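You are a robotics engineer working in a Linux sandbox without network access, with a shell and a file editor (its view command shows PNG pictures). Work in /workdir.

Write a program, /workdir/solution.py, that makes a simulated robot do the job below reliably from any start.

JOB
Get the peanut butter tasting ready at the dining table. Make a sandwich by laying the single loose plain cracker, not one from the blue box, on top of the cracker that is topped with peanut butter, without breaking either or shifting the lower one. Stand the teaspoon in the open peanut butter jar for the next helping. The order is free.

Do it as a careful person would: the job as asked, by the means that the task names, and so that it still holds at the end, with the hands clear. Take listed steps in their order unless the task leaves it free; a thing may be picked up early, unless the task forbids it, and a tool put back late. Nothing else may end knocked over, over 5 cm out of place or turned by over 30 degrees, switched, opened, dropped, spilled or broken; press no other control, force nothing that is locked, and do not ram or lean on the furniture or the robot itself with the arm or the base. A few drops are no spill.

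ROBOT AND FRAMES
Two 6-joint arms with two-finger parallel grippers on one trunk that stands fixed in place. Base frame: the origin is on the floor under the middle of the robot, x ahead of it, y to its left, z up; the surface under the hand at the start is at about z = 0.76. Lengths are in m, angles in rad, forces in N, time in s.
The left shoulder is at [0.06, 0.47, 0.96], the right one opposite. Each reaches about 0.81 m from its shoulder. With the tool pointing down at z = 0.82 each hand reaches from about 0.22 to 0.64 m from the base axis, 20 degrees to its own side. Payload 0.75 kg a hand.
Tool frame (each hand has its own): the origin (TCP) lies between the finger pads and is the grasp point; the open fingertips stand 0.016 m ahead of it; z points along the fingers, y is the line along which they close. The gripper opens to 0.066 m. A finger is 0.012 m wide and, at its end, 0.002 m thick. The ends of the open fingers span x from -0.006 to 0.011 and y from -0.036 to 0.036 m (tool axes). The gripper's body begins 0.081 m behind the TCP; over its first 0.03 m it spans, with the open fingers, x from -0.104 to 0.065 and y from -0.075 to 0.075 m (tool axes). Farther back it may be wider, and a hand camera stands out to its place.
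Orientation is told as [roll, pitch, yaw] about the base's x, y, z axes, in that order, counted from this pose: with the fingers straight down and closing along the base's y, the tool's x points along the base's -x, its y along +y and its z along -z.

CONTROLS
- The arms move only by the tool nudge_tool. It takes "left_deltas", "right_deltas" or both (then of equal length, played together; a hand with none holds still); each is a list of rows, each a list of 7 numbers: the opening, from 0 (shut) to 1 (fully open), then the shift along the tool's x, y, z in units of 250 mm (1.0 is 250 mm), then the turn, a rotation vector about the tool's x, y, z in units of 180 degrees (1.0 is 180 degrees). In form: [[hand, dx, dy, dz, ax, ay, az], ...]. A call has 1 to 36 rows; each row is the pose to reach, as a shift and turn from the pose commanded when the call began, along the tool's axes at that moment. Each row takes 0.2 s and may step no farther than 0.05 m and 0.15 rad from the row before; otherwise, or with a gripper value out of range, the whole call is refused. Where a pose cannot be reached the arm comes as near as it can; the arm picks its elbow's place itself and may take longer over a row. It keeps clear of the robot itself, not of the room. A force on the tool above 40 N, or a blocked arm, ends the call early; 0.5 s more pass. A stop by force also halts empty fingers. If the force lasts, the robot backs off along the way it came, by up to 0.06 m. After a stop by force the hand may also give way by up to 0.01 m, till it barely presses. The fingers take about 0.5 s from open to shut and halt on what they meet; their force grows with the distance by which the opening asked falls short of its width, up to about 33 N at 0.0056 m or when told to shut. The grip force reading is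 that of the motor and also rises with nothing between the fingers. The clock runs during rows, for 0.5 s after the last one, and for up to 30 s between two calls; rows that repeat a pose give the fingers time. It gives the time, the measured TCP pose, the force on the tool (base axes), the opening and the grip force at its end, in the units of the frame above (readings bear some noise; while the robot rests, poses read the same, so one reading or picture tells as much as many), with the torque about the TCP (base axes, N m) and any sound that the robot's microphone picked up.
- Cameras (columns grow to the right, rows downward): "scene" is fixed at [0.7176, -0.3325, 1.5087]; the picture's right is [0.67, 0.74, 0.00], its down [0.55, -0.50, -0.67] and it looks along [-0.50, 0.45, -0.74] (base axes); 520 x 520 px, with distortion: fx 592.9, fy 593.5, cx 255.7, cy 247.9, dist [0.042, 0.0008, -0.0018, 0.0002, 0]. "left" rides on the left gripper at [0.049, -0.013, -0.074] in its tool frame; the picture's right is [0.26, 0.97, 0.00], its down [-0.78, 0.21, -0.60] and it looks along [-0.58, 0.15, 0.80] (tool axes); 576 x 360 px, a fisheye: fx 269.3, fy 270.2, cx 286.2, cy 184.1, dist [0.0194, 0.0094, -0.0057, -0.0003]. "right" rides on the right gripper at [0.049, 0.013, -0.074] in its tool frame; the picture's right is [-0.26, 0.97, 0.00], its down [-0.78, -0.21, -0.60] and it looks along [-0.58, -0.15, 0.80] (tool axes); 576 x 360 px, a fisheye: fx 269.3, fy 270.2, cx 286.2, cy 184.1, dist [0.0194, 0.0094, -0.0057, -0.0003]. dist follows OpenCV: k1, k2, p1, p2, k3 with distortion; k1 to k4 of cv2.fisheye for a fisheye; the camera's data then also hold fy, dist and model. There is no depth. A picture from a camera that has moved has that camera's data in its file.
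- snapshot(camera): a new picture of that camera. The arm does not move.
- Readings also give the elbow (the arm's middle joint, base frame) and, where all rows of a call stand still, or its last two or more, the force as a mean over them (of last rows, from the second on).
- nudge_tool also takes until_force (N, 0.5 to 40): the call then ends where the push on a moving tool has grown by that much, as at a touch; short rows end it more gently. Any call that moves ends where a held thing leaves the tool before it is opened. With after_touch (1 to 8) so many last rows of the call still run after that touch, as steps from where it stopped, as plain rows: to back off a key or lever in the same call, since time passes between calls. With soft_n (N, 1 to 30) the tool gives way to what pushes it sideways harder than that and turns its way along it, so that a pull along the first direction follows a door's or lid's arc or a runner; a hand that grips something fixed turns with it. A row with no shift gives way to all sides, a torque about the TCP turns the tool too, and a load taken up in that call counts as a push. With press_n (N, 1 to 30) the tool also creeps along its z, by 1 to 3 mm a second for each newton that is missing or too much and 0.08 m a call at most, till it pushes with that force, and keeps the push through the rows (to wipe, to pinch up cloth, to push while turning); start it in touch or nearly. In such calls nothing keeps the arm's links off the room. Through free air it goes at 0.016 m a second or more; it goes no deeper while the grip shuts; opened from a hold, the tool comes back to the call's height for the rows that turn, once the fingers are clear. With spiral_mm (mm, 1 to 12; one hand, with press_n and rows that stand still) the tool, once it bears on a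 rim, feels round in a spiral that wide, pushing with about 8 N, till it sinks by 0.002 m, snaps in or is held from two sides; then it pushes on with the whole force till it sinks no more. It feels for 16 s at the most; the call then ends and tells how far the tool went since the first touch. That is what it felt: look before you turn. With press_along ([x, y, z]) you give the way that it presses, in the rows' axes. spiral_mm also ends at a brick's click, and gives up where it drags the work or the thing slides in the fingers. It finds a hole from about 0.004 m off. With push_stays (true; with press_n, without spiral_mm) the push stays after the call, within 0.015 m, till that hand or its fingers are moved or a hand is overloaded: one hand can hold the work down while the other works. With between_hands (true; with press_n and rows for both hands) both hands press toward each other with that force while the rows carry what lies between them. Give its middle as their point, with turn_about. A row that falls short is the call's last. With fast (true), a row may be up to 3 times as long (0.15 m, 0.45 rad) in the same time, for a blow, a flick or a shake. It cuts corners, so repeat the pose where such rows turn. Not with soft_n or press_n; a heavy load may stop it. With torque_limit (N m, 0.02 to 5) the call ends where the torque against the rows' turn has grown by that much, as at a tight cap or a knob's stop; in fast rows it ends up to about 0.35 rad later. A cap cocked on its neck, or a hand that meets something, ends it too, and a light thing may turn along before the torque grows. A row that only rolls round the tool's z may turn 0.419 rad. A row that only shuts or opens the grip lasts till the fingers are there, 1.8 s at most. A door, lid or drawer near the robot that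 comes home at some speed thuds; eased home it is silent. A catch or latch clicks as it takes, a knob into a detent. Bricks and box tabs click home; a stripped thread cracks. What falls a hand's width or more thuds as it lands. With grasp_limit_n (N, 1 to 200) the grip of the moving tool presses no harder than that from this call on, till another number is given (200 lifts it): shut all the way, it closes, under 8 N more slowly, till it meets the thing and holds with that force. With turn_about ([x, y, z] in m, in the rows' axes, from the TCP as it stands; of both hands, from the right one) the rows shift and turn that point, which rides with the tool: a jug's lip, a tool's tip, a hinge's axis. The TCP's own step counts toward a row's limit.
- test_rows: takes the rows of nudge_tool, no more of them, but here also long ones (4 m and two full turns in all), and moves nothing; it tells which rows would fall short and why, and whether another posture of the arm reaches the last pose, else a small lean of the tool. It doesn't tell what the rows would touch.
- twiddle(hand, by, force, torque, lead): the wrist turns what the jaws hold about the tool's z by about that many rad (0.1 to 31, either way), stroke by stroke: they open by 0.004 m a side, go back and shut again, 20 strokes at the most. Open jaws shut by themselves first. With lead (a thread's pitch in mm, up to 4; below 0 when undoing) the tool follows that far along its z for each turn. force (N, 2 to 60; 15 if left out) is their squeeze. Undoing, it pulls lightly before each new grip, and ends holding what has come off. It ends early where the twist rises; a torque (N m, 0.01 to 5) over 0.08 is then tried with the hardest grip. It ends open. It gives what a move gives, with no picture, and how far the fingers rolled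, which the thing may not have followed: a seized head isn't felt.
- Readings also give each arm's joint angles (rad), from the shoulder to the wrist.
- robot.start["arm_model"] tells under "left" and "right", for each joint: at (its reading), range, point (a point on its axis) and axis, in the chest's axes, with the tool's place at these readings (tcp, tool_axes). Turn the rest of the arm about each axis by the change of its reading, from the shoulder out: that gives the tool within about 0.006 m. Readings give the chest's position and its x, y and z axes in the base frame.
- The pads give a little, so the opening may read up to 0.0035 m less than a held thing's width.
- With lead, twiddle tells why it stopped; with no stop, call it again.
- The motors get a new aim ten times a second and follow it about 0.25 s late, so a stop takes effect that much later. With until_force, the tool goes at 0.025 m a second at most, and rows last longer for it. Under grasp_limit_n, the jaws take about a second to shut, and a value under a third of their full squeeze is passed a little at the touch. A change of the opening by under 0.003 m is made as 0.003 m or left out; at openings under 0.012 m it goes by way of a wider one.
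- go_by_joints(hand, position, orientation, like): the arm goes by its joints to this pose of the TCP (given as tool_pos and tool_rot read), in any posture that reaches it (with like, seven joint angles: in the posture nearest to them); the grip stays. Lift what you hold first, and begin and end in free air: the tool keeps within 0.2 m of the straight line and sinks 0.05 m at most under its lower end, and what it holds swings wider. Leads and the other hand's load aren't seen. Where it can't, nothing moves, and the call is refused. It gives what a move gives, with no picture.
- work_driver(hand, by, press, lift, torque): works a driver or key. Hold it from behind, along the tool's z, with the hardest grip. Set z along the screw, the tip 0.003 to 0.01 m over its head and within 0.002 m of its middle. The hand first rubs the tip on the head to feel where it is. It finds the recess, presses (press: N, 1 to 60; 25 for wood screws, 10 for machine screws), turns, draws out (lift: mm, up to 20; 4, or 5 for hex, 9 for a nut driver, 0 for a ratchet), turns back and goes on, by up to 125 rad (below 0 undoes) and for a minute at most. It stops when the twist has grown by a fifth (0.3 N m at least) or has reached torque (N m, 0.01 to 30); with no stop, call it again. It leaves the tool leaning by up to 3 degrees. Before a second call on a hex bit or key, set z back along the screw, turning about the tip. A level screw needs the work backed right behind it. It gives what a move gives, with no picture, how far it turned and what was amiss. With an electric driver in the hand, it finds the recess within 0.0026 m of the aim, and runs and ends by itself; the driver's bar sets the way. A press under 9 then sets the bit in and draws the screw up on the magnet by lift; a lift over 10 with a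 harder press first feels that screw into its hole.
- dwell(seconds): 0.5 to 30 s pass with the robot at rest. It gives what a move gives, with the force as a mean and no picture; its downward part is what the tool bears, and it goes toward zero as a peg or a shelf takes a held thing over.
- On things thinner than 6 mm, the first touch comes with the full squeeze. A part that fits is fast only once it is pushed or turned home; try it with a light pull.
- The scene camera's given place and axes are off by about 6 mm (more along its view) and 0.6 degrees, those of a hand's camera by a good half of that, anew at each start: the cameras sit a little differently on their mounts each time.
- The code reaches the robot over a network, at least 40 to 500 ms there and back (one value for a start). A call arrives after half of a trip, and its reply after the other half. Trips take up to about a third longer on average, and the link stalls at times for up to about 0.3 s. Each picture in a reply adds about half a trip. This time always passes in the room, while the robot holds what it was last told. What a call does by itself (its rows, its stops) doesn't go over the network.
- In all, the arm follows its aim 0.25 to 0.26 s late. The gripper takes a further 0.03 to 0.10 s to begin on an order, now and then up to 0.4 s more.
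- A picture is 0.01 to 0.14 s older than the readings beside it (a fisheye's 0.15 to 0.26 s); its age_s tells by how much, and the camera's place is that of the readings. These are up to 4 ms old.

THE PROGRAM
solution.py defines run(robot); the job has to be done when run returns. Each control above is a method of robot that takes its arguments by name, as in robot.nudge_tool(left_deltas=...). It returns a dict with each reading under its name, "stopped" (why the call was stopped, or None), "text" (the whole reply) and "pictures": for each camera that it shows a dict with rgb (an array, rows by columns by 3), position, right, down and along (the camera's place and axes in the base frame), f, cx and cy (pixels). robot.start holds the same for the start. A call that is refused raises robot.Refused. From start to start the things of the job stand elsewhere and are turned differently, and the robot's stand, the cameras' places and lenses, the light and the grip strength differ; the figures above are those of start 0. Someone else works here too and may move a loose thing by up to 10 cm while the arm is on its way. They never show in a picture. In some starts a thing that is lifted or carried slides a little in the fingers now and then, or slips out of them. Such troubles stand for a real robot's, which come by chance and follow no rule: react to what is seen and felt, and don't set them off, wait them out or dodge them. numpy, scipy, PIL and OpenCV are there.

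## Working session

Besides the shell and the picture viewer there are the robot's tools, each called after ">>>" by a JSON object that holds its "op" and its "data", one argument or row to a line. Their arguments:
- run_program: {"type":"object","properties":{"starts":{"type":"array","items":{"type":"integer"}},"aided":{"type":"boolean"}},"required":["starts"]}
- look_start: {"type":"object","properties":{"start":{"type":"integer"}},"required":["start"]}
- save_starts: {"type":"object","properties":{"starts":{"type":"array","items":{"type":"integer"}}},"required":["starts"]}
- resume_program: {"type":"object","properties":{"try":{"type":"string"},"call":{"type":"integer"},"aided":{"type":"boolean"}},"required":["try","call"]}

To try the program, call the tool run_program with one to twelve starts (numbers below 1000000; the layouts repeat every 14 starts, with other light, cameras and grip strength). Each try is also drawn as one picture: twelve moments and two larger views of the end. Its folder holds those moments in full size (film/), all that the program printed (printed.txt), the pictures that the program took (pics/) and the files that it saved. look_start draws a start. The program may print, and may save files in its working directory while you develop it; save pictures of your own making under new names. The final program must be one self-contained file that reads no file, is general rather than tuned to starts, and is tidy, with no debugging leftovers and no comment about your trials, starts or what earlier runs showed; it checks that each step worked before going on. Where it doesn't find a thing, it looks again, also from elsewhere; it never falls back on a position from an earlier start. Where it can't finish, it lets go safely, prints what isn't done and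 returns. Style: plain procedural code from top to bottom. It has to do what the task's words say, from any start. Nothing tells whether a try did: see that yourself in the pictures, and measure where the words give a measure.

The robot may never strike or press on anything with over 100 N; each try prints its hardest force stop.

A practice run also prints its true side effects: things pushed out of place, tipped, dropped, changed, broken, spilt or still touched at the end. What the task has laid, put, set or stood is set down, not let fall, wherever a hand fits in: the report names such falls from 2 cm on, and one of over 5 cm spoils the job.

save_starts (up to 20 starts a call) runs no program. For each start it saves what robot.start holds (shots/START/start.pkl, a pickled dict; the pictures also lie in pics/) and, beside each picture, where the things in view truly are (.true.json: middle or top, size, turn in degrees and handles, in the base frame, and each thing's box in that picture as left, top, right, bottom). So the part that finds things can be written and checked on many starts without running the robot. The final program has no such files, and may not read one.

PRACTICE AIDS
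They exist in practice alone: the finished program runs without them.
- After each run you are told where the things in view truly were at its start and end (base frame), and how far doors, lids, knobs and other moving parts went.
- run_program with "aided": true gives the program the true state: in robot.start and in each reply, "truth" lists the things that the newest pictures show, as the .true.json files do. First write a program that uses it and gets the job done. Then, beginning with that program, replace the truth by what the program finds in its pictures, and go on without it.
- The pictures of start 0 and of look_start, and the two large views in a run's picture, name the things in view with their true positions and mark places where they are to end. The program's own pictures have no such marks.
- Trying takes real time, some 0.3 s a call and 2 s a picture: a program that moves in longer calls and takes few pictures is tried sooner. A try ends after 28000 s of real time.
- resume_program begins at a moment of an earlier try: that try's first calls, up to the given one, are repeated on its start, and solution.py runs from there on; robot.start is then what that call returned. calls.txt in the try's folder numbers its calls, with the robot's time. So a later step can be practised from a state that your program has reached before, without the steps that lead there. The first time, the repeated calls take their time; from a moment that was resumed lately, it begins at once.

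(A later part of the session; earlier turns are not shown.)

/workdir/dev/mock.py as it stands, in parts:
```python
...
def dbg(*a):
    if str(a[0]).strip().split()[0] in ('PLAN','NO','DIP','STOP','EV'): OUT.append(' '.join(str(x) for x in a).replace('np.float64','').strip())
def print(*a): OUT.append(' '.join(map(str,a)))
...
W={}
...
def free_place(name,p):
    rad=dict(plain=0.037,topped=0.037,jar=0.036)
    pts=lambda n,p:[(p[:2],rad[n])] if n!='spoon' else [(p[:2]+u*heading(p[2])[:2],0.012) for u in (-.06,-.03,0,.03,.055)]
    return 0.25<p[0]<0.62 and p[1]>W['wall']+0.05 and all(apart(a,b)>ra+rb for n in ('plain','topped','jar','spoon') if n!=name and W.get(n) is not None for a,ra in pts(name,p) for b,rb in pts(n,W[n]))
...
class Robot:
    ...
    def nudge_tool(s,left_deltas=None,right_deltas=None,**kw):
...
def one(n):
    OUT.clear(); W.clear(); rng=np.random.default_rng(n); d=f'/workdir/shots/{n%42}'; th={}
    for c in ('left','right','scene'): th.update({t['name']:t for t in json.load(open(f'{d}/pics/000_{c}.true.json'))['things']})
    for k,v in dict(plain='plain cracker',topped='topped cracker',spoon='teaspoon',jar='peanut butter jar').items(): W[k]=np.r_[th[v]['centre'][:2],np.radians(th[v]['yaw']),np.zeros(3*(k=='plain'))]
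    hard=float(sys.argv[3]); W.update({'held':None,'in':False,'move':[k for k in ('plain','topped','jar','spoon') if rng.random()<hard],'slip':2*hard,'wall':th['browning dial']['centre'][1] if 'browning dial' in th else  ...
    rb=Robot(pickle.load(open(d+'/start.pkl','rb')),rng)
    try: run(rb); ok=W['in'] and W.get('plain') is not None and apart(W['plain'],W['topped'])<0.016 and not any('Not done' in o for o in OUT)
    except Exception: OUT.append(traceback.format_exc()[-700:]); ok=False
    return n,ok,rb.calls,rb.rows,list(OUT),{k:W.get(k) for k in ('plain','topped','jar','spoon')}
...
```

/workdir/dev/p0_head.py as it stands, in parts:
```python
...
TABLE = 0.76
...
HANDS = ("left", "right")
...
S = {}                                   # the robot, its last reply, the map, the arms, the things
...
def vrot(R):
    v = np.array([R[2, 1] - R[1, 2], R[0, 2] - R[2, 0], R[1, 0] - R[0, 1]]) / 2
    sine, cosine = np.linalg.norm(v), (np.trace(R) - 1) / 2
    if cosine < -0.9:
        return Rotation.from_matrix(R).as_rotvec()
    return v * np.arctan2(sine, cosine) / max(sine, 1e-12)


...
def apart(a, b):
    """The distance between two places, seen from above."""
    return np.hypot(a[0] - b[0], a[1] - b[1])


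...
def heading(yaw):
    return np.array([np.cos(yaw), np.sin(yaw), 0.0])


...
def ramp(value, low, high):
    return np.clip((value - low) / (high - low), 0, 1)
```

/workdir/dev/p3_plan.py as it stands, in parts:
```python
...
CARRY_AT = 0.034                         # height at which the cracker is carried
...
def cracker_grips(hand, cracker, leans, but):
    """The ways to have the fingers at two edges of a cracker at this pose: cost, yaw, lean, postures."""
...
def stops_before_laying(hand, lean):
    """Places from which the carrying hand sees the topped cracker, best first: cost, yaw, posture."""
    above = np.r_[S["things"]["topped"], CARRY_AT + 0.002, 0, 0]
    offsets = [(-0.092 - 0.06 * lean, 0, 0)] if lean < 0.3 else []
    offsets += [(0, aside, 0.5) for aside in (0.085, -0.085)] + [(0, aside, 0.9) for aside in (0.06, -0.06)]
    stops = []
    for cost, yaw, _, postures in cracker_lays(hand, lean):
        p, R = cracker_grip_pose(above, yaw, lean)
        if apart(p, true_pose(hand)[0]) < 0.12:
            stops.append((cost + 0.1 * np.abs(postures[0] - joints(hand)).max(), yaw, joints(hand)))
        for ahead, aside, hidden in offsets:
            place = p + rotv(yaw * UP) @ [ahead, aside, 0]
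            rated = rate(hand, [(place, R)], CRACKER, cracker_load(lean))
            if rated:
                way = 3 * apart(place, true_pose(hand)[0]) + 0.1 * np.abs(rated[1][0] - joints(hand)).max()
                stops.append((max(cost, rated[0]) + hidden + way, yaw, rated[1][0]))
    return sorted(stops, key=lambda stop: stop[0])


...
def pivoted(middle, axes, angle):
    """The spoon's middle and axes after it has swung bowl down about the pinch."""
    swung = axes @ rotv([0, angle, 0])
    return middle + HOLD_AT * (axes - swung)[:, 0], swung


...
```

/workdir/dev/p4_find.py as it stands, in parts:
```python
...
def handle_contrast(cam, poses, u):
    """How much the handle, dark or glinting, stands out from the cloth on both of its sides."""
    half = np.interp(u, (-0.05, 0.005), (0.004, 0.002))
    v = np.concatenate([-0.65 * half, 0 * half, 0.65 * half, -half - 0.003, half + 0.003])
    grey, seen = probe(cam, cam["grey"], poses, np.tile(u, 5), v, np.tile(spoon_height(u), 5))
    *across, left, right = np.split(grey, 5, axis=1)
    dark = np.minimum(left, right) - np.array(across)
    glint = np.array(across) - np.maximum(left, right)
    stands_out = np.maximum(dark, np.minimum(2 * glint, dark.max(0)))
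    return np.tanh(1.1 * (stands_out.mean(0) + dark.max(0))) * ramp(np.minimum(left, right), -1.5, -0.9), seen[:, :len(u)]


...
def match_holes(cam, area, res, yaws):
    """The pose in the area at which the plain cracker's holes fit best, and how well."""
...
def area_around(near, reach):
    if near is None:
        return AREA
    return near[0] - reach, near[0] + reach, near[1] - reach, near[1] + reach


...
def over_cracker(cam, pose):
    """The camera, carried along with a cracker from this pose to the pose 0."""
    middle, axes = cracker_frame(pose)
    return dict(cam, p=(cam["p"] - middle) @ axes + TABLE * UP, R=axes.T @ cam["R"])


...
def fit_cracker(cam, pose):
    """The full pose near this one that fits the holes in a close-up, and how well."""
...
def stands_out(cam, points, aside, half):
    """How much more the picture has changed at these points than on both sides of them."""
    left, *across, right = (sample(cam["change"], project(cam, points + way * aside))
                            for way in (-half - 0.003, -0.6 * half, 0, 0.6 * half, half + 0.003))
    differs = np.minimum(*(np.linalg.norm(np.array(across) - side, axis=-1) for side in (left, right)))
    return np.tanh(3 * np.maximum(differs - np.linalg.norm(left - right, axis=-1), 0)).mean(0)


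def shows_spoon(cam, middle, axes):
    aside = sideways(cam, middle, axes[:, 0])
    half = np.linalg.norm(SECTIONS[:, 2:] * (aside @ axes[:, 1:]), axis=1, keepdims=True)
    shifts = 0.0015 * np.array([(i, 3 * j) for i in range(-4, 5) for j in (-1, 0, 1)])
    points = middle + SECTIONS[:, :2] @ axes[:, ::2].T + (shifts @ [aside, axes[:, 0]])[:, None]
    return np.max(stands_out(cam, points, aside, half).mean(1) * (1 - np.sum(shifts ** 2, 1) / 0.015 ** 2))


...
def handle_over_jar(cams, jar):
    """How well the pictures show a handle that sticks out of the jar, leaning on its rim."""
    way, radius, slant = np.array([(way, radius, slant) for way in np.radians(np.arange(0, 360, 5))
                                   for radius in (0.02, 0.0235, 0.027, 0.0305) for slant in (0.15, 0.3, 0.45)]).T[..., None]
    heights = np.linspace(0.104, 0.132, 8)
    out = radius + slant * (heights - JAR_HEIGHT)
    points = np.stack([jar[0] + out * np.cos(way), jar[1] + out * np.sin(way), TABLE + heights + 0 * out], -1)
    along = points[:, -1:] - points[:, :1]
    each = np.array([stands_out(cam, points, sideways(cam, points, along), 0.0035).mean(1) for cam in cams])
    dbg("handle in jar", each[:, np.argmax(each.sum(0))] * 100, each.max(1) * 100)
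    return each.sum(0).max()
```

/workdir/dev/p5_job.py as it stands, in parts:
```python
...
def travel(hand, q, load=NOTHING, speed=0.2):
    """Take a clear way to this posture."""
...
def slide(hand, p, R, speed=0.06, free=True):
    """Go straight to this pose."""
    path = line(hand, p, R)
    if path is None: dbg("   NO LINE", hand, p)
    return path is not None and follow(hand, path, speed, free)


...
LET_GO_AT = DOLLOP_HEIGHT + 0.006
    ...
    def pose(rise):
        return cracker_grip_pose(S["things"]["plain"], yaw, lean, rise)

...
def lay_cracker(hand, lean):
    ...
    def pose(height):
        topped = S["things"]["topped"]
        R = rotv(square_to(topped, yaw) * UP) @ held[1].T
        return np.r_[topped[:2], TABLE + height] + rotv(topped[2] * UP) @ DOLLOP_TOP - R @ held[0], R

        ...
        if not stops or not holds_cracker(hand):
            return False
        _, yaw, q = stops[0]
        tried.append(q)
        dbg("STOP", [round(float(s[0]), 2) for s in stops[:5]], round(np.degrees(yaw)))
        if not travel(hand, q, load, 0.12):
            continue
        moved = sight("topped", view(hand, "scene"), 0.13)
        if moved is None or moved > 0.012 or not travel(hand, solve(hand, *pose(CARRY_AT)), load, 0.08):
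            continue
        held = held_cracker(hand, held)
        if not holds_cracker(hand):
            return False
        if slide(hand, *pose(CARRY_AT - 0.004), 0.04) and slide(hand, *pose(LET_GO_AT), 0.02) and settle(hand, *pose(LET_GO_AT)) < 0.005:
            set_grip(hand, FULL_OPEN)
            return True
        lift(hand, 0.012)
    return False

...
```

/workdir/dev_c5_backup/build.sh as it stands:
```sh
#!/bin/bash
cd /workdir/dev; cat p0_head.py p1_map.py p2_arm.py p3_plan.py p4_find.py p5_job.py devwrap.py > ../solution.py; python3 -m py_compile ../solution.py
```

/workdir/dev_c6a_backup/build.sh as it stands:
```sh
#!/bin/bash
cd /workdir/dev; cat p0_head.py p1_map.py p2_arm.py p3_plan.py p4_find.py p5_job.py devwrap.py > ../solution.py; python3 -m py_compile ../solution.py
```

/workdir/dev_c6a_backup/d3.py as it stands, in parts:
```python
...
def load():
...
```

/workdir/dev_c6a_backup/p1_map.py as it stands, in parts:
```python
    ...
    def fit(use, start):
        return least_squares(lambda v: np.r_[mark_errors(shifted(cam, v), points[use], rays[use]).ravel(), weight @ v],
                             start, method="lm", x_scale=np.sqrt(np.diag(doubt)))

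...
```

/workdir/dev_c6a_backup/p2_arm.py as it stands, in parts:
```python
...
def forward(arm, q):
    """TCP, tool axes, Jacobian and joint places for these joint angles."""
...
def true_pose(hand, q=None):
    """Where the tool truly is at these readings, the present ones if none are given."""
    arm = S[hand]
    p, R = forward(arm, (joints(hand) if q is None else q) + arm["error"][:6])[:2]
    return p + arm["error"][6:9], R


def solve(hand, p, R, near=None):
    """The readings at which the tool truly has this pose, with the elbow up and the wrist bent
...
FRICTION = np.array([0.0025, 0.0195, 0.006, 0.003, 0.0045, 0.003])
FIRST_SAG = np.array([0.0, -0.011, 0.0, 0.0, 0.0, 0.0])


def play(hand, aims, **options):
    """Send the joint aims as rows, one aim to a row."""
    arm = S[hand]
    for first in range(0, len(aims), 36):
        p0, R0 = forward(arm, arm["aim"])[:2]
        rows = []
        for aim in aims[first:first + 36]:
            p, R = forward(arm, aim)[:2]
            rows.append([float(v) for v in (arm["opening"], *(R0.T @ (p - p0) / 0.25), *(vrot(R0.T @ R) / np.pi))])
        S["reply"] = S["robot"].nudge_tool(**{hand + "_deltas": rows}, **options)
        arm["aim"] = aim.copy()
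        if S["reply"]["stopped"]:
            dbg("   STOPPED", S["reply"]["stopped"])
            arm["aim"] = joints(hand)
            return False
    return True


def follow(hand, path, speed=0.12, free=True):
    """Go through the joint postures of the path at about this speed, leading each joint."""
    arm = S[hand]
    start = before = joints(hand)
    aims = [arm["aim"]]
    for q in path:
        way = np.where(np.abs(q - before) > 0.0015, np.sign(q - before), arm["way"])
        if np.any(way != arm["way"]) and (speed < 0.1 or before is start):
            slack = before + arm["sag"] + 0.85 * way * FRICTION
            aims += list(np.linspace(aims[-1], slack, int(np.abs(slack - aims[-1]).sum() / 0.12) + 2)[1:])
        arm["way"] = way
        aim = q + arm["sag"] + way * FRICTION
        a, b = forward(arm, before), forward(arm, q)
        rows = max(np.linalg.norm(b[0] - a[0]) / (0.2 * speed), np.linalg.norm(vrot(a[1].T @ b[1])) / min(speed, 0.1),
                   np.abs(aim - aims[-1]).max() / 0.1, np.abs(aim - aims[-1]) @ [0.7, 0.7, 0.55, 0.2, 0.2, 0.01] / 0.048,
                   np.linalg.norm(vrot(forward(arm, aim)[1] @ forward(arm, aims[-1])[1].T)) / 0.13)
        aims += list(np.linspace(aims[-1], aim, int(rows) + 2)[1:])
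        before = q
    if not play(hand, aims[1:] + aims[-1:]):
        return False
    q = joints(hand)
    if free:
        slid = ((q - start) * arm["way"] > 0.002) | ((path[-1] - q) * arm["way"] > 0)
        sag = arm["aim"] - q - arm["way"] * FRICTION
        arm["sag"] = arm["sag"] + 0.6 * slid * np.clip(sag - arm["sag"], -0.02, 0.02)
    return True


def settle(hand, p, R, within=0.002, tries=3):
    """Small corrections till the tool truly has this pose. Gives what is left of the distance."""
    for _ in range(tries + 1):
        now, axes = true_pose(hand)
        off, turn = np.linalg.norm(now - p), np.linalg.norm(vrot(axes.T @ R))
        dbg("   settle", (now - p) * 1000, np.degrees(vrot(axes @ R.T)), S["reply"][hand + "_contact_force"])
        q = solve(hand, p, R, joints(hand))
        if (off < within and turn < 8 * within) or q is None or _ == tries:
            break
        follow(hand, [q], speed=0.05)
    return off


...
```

```bash
cd /workdir/dev; python3 - <<'EOF'
import json,numpy as np,cv2
np.set_printoptions(precision=3,suppress=True,linewidth=200)
for n in range(14):
    th={}
    for k in (n,n+14,n+28):
        for c in ('left','right','scene'): th.update({t['name']:t for t in json.load(open(f'/workdir/shots/{k}/pics/000_{c}.true.json'))['things']})
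    o=np.array(th['browning dial']['centre'][:2])-[0.37,-0.457] if 'browning dial' in th else np.array(th['jar lid']['centre'][:2])-[0.599,-0.056]
    print(n,o.round(2),*[np.array(th[k]['centre'][:2])-o for k in ('plain cracker','topped cracker','teaspoon','peanut butter jar')])
print(sorted(th))
im=np.random.rand(360,576).astype(np.float32)
for c in ([-500,2000],[1e5,-1e5],[600,100]): print(cv2.getRectSubPix(im,(128,128),c).shape)
EOF
```

```text
0 [0.  0.1] [ 0.316 -0.164] [ 0.471 -0.236] [0.282 0.054] [0.448 0.039]
1 [0. 0.] [ 0.398 -0.217] [ 0.49  -0.165] [ 0.376 -0.018] [0.357 0.175]
2 [0. 0.] [ 0.327 -0.138] [ 0.475 -0.237] [ 0.321 -0.009] [0.429 0.118]
3 [ 0.05 -0.05] [ 0.309 -0.073] [ 0.487 -0.134] [0.229 0.062] [0.334 0.153]
4 [0. 0.] [ 0.293 -0.233] [ 0.486 -0.231] [0.361 0.088] [ 0.377 -0.039]
5 [0. 0.] [ 0.318 -0.191] [ 0.494 -0.258] [0.396 0.131] [ 0.378 -0.028]
6 [ 0.  -0.1] [ 0.421 -0.154] [ 0.498 -0.183] [0.286 0.164] [0.332 0.008]
7 [0. 0.] [ 0.333 -0.039] [ 0.49  -0.153] [0.311 0.096] [0.432 0.021]
8 [0. 0.] [ 0.446 -0.014] [ 0.523 -0.218] [0.352 0.012] [0.328 0.143]
9 [ 0.05 -0.05] [ 0.289 -0.243] [ 0.498 -0.264] [ 0.329 -0.035] [0.435 0.1  ]
10 [0. 0.] [ 0.404 -0.152] [ 0.492 -0.263] [ 0.298 -0.018] [0.358 0.143]
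11 [ 0.  -0.1] [ 0.325 -0.06 ] [ 0.49  -0.113] [0.318 0.027] [0.38  0.178]
12 [ 0.  -0.1] [ 0.328 -0.083] [ 0.521 -0.204] [0.26  0.137] [0.355 0.171]
13 [0. 0.] [ 0.418 -0.155] [ 0.527 -0.186] [ 0.262 -0.016] [0.332 0.14 ]
['browning dial', 'cancel button', 'frozen button', 'jar lid', 'mini pumpkin', 'peanut butter dollop', 'peanut butter jar', 'pepper shaker', 'pepper shaker cap', 'pine cone', 'plain cracker', 'reheat button', 'silk flower bunch', 'snack plate', 'tasting card', 'teaspoon', 'toaster lever', 'topped cracker']
(128, 128)
(128, 128)
(128, 128)
```

```bash
cd /workdir/dev; python3 - <<'EOF'
s = open('mock.py').read()
s = s.replace("    rb=Robot(pickle.load", """    if n>=1000:
        o=np.array([(0,0),(0,0),(0,0.1),(0.05,-0.05),(0,-0.1),(0.05,0.05),(0.05,-0.1)][rng.integers(7)]); W['wall']=-0.457+o[1]
        while True:
            for k,(a,b,c,e) in dict(plain=(.28,.45,-.26,0),topped=(.46,.54,-.28,-.1),spoon=(.23,.41,-.05,.18),jar=(.32,.46,-.05,.19)).items(): W[k][:3]=rng.uniform(a,b)+o[0],rng.uniform(c,e)+o[1],rng.uniform(-3.14,3.14)
            if apart(W['spoon'],W['jar'])>0.12 and apart(W['plain'],W['topped'])>0.08 and min(apart(W['jar'],W[k]) for k in ('plain','topped'))>0.11 and free_place('spoon',W['spoon']) and W['spoon'][0]-0.07*abs(np.cos(W['spoon'][2]))>0.19+o[0]: break
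    rb=Robot(pickle.load""")
open('mock.py', 'w').write(s)
s = open('p2_arm.py').read()
s = s.replace('''        S["reply"] = S["robot"].nudge_tool(**{hand + "_deltas": rows}, **options)
''', '''        try:
            S["reply"] = S["robot"].nudge_tool(**{hand + "_deltas": rows}, **options)
        except S["robot"].Refused:
            dbg("   NO: refused")
            return False
''')
s = s.replace('''    for _ in range(tries + 1):
        now, axes = true_pose(hand)''', '''    for left in range(tries, -1, -1):
        now, axes = true_pose(hand)''').replace("or q is None or _ == tries:", "or q is None or not left:")
open('p2_arm.py', 'w').write(s)
EOF
./build.sh; time python3 mock.py 1000 1240 0 | cut -c1-600 | tail -30; python3 - <<'EOF'
import pickle,collections
R=pickle.load(open('/tmp/mock.pkl','rb')); print(sum(any('PLAN shift' in o for o in r[4]) for r in R),'with shift')
EOF
```

```text
1224 FAIL {'plain': array([ 0.403, -0.141,  0.473,  0.   ,  0.   ,  0.   ]), 'topped': array([ 0.575, -0.051,  2.57 ]), 'jar': array([0.449, 0.016, 0.729]), 'spoon': None} 
    ker ('right', array([ 27.128, -24.   ])) | EV let go [-0.164 -0.098] | PLAN cracker ('right', array([ 27.126, -24.   ])) | EV let go [-0.163 -0.101] | PLAN cracker ('right', array([ 27.122, -24.   ])) | EV let go [-0.162 -0.102] | PLAN cracker ('right', array([207.12,  28.  ])) | EV let go [-0.159 -0.098] | PLAN cracker ('right', array([207.118,  28.   ])) | EV let go [-0.163 -0.097] | PLAN cracker ('right', array([207.117,  28.   ])) | EV let go [-0.165 -0.094] | PLAN cracker ('right', array([ 27.113, -24.   ])) | EV let go [-0.166 -0.094] | PLAN cracker ('right', array([ 27.108, -24.   ]
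239 / 240 calls 47.729166666666664 rows 586.9458333333333 NO 2
12 with shift
real	3m20.666s
user	6m37.152s
sys	0m0.184s
```

```bash
cd /workdir/dev; python3 - <<'EOF'
s = open('p3_plan.py').read()
s = s.replace('''    offsets += [(0, aside, 0.5) for aside in (0.085, -0.085)] + [(0, aside, 0.9) for aside in (0.06, -0.06)]
''', '''    offsets += [(0, 0.085, 0.5), (0, -0.085, 0.5), (0, 0.06, 0.9), (0, -0.06, 0.9), (0, 0, 2.0)]
''')
open('p3_plan.py', 'w').write(s)
s = open('p5_job.py').read()
s = s.replace('''        if moved is None or moved > 0.012 or not travel(hand, solve(hand, *pose(CARRY_AT)), load, 0.08):
            continue
''', '''        look_again = len(stops) > 1 if moved is None else moved > 0.012
        if look_again or not travel(hand, solve(hand, *pose(CARRY_AT)), load, 0.08):
            continue
''')
open('p5_job.py', 'w').write(s)
EOF
cat > final.py <<'EOF'
# writes the program without its debug lines
import re,sys
src=''.join(open(f'/workdir/dev/{f}.py').read() for f in ('p0_head','p1_map','p2_arm','p3_plan','p4_find','p5_job'))
out=[]
for l in src.split('\n'):
    if re.match(r'\s*(if [^:]*: )?(dbg|tr)\(',l):
        if out[-1].strip()=='else:' and 'NOT located' in l: out.pop()
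        continue
    out.append(l)
t='\n'.join(out).rstrip('\n')+'\n'
assert not re.search(r'\b(dbg|tr|terr|inhand)\(',t)
compile(t,'solution','exec'); open(sys.argv[1],'w').write(t)
print(len(t.split('\n')),'lines; longest',max(map(len,t.split('\n'))),'; over 120:',sum(len(l)>120 for l in t.split('\n')))
EOF
./build.sh; python3 final.py /tmp/final.py; python3 mock.py 1224 1225 0 /tmp/final.py | cut -c1-300;  python3 mock.py 0 14 0 /tmp/final.py | tail -1; awk 'length>120 {print FILENAME": "FNR": "$0}' /tmp/final.py | cut -c15-; python3 -m pyflakes /tmp/final.py 2>&1 | head
```

```text
1566 lines; longest 142 ; over 120: 15
1 / 1 calls 44.0 rows 599.0 NO 0
14 / 14 calls 45.57142857142857 rows 561.7142857142857 NO 0
 447:                    np.abs(aim - aims[-1]).max() / 0.1, np.abs(aim - aims[-1]) @ [0.7, 0.7, 0.55, 0.2, 0.2, 0.01] / 0.048,
 672:                 cost += min(lay[0] + 0.1 * np.abs(lay[3][0] - postures[0]).max() + 3 * apart(plain, topped - 0.09 * heading(lay[1]))
 766:     poses = product(np.arange(0.28, 0.5, 0.04), np.arange(S["edge"] + 0.2, 0.24, 0.04), spoon[2] + np.arange(8) * np.pi / 4)
 790:     points = np.broadcast_arrays(x + u * np.cos(yaw) - v * np.sin(yaw), y + u * np.sin(yaw) + v * np.cos(yaw), TABLE + height)
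 814:     return np.tanh(1.1 * (stands_out.mean(0) + dark.max(0))) * ramp(np.minimum(left, right), -1.5, -0.9), seen[:, :len(u)]
 818:     """How much darker than the cloth the spoon is: left of the bowl, right of it, at its tip and at the handle's end."""
 843:         poses = poses[np.argsort(-handle_contrast(cam, poses, np.array([-0.058, -0.046, -0.022, -0.01]))[0].mean(1))[:4000]]
 1050:     tilts = [(0.0, 0.0)] + [slope * heading(way)[:2] for slope, ways in ((0.27, 6), (0.54, 12)) for way in np.arange(ways) * 2 * np.pi / ways]
 1053:         (u, v, yaw), score = match_holes(over_cracker(cam, guess), area_around((0, 0), reach), 0.0012, np.radians(np.arange(0, 90, 9)))
 1057:     return max((fit_cracker(cam, pose) for _, pose in sorted(fits, key=lambda fit: -fit[0])[:3]), key=lambda fit: fit[1])
 1106:     scores = np.array([[shows_spoon(cam, *pivoted(p + R @ held[0], R @ held[1], angle)) for cam in cams] for angle in angles])
 1114:                                    for radius in (0.02, 0.0235, 0.027, 0.0305) for slant in (0.15, 0.3, 0.45)]).T[..., None]
 1314:         stops = [stop for stop in stops_before_laying(hand, lean) if not any(np.allclose(stop[2], q, atol=0.05) for q in tried)]
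 1328:         if slide(hand, *pose(CARRY_AT - 0.004), 0.04) and slide(hand, *pose(LET_GO_AT), 0.02) and settle(hand, *pose(LET_GO_AT)) < 0.005:
 1362:     grips = [(cost, hand, postures[1]) for hand in HANDS for cost, _, _, postures in cracker_grips(hand, topped, [0, 0.3], ())]
python3.13: No module named pyflakes
```

```bash
cd /workdir/dev; python3 - <<'EOF'
def sub(f, pairs):
    s = open(f).read()
    for a, b in pairs:
        assert s.count(a) == 1, (f, a)
        s = s.replace(a, b)
    open(f, 'w').write(s)

sub('p2_arm.py', [('''        a, b = forward(arm, before), forward(arm, q)
        rows = max(np.linalg.norm(b[0] - a[0]) / (0.2 * speed), np.linalg.norm(vrot(a[1].T @ b[1])) / min(speed, 0.1),
                   np.abs(aim - aims[-1]).max() / 0.1, np.abs(aim - aims[-1]) @ [0.7, 0.7, 0.55, 0.2, 0.2, 0.01] / 0.048,
''', '''        a, b, step = forward(arm, before), forward(arm, q), np.abs(aim - aims[-1])
        rows = max(np.linalg.norm(b[0] - a[0]) / (0.2 * speed), np.linalg.norm(vrot(a[1].T @ b[1])) / min(speed, 0.1),
                   step.max() / 0.1, step @ LEVERS / 0.048,
'''), ('''FIRST_SAG = np.array([0.0, -0.011, 0.0, 0.0, 0.0, 0.0])
''', '''FIRST_SAG = np.array([0.0, -0.011, 0.0, 0.0, 0.0, 0.0])
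LEVERS = np.array([0.7, 0.7, 0.55, 0.2, 0.2, 0.01])      # how far the TCP can be from each joint's axis
''')])
sub('p3_plan.py', [('''                cost += min(lay[0] + 0.1 * np.abs(lay[3][0] - postures[0]).max() + 3 * apart(plain, topped - 0.09 * heading(lay[1]))
                            for lay in lays)
''', '''                cost += min(lay[0] + 0.1 * np.abs(lay[3][0] - postures[0]).max()
                            + 3 * apart(plain, topped - 0.09 * heading(lay[1])) for lay in lays)
'''), ('''    poses = product(np.arange(0.28, 0.5, 0.04), np.arange(S["edge"] + 0.2, 0.24, 0.04), spoon[2] + np.arange(8) * np.pi / 4)
''', '''    yaws = spoon[2] + np.arange(8) * np.pi / 4
    poses = product(np.arange(0.28, 0.5, 0.04), np.arange(S["edge"] + 0.2, 0.24, 0.04), yaws)
''')])
sub('p4_find.py', [('''    points = np.broadcast_arrays(x + u * np.cos(yaw) - v * np.sin(yaw), y + u * np.sin(yaw) + v * np.cos(yaw), TABLE + height)
''', '''    cos, sin = np.cos(yaw), np.sin(yaw)
    points = np.broadcast_arrays(x + u * cos - v * sin, y + u * sin + v * cos, TABLE + height)
'''), ('''    stands_out = np.maximum(dark, np.minimum(2 * glint, dark.max(0)))
    return np.tanh(1.1 * (stands_out.mean(0) + dark.max(0))) * ramp(np.minimum(left, right), -1.5, -0.9), seen[:, :len(u)]
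''', '''    contrast = np.maximum(dark, np.minimum(2 * glint, dark.max(0))).mean(0) + dark.max(0)
    return np.tanh(1.1 * contrast) * ramp(np.minimum(left, right), -1.5, -0.9), seen[:, :len(u)]
'''), ('''How much darker than the cloth the spoon is: left of the bowl, right of it, at its tip and at the handle's end.''',
 '''How much darker than the cloth the spoon is: on each side of the bowl, at its tip and at the handle's end.'''),
('''        poses = poses[np.argsort(-handle_contrast(cam, poses, np.array([-0.058, -0.046, -0.022, -0.01]))[0].mean(1))[:4000]]
''', '''        contrast = handle_contrast(cam, poses, np.array([-0.058, -0.046, -0.022, -0.01]))[0].mean(1)
        poses = poses[np.argsort(-contrast)[:4000]]
'''), ('''    tilts = [(0.0, 0.0)] + [slope * heading(way)[:2] for slope, ways in ((0.27, 6), (0.54, 12)) for way in np.arange(ways) * 2 * np.pi / ways]
    fits = []
    for guess in (np.r_[near[:2], 0.0, height, tilt] for height in heights for tilt in tilts):
        (u, v, yaw), score = match_holes(over_cracker(cam, guess), area_around((0, 0), reach), 0.0012, np.radians(np.arange(0, 90, 9)))
''', '''    tilts = [slope * heading(2 * np.pi * k / ways)[:2] for slope, ways in ((0.0, 1), (0.27, 6), (0.54, 12))
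             for k in range(ways)]
    yaws = np.radians(np.arange(0, 90, 9))
    fits = []
    for height, tilt in product(heights, tilts):
        guess = np.r_[near[:2], 0.0, height, tilt]
        (u, v, yaw), score = match_holes(over_cracker(cam, guess), area_around((0, 0), reach), 0.0012, yaws)
'''), ('''    return max((fit_cracker(cam, pose) for _, pose in sorted(fits, key=lambda fit: -fit[0])[:3]), key=lambda fit: fit[1])
''', '''    fits.sort(key=lambda fit: -fit[0])
    return max((fit_cracker(cam, pose) for _, pose in fits[:3]), key=lambda fit: fit[1])
'''), ('''    scores = np.array([[shows_spoon(cam, *pivoted(p + R @ held[0], R @ held[1], angle)) for cam in cams] for angle in angles])
''', '''    spoons = [pivoted(p + R @ held[0], R @ held[1], angle) for angle in angles]
    scores = np.array([[shows_spoon(cam, *spoon) for cam in cams] for spoon in spoons])
'''), ('''    way, radius, slant = np.array([(way, radius, slant) for way in np.radians(np.arange(0, 360, 5))
                                   for radius in (0.02, 0.0235, 0.027, 0.0305) for slant in (0.15, 0.3, 0.45)]).T[..., None]
''', '''    handles = product(np.radians(np.arange(0, 360, 5)), (0.02, 0.0235, 0.027, 0.0305), (0.15, 0.3, 0.45))
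    way, radius, slant = np.array(list(handles)).T[..., None]
''')])
sub('p5_job.py', [('''        stops = [stop for stop in stops_before_laying(hand, lean) if not any(np.allclose(stop[2], q, atol=0.05) for q in tried)]
''', '''        stops = [stop for stop in stops_before_laying(hand, lean)
                 if not any(np.allclose(stop[2], q, atol=0.05) for q in tried)]
'''), ('''        if slide(hand, *pose(CARRY_AT - 0.004), 0.04) and slide(hand, *pose(LET_GO_AT), 0.02) and settle(hand, *pose(LET_GO_AT)) < 0.005:
''', '''        lowered = slide(hand, *pose(CARRY_AT - 0.004), 0.04) and slide(hand, *pose(LET_GO_AT), 0.02)
        if lowered and settle(hand, *pose(LET_GO_AT)) < 0.005:
'''), ('''    grips = [(cost, hand, postures[1]) for hand in HANDS for cost, _, _, postures in cracker_grips(hand, topped, [0, 0.3], ())]
''', '''    grips = [(cost, hand, postures[1]) for hand in HANDS
             for cost, _, _, postures in cracker_grips(hand, topped, [0, 0.3], ())]
''')])
EOF
cat > unused.py <<'EOF'
import ast,sys,collections
t=ast.parse(open(sys.argv[1]).read()); loads=collections.Counter(n.id for n in ast.walk(t) if isinstance(n,ast.Name) and isinstance(n.ctx,ast.Load))
for n in t.body:
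    names=[n.name] if isinstance(n,ast.FunctionDef) else [a.asname or a.name for a in n.names] if isinstance(n,(ast.Import,ast.ImportFrom)) else [x.id for x in ast.walk(n) if isinstance(x,ast.Name) and isinstance(x.ctx,ast.Store) and isinstance(n,ast.Assign)]
    for k in names:
        if not loads[k]: print('unused global',k)
for f in ast.walk(t):
    if isinstance(f,ast.FunctionDef):
        L={n.id for n in ast.walk(f) if isinstance(n,ast.Name) and isinstance(n.ctx,ast.Load)}
        for k in {n.id for n in ast.walk(f) if isinstance(n,ast.Name) and isinstance(n.ctx,ast.Store)}|{a.arg for a in f.args.args}:
            if k not in L and k!='_': print('unused in',f.name,k)
EOF
./build.sh; python3 final.py /tmp/final.py; python3 unused.py /tmp/final.py; python3 mock.py 0 14 0 /tmp/final.py | tail -1
```

```text
1578 lines; longest 120 ; over 120: 0
unused global run
14 / 14 calls 45.57142857142857 rows 561.7142857142857 NO 0
```

```bash
cd /workdir; cp /tmp/final.py solution.py; cp /tmp/final.py /workdir/dev/final_v1.py
```

```text
(no output)
```

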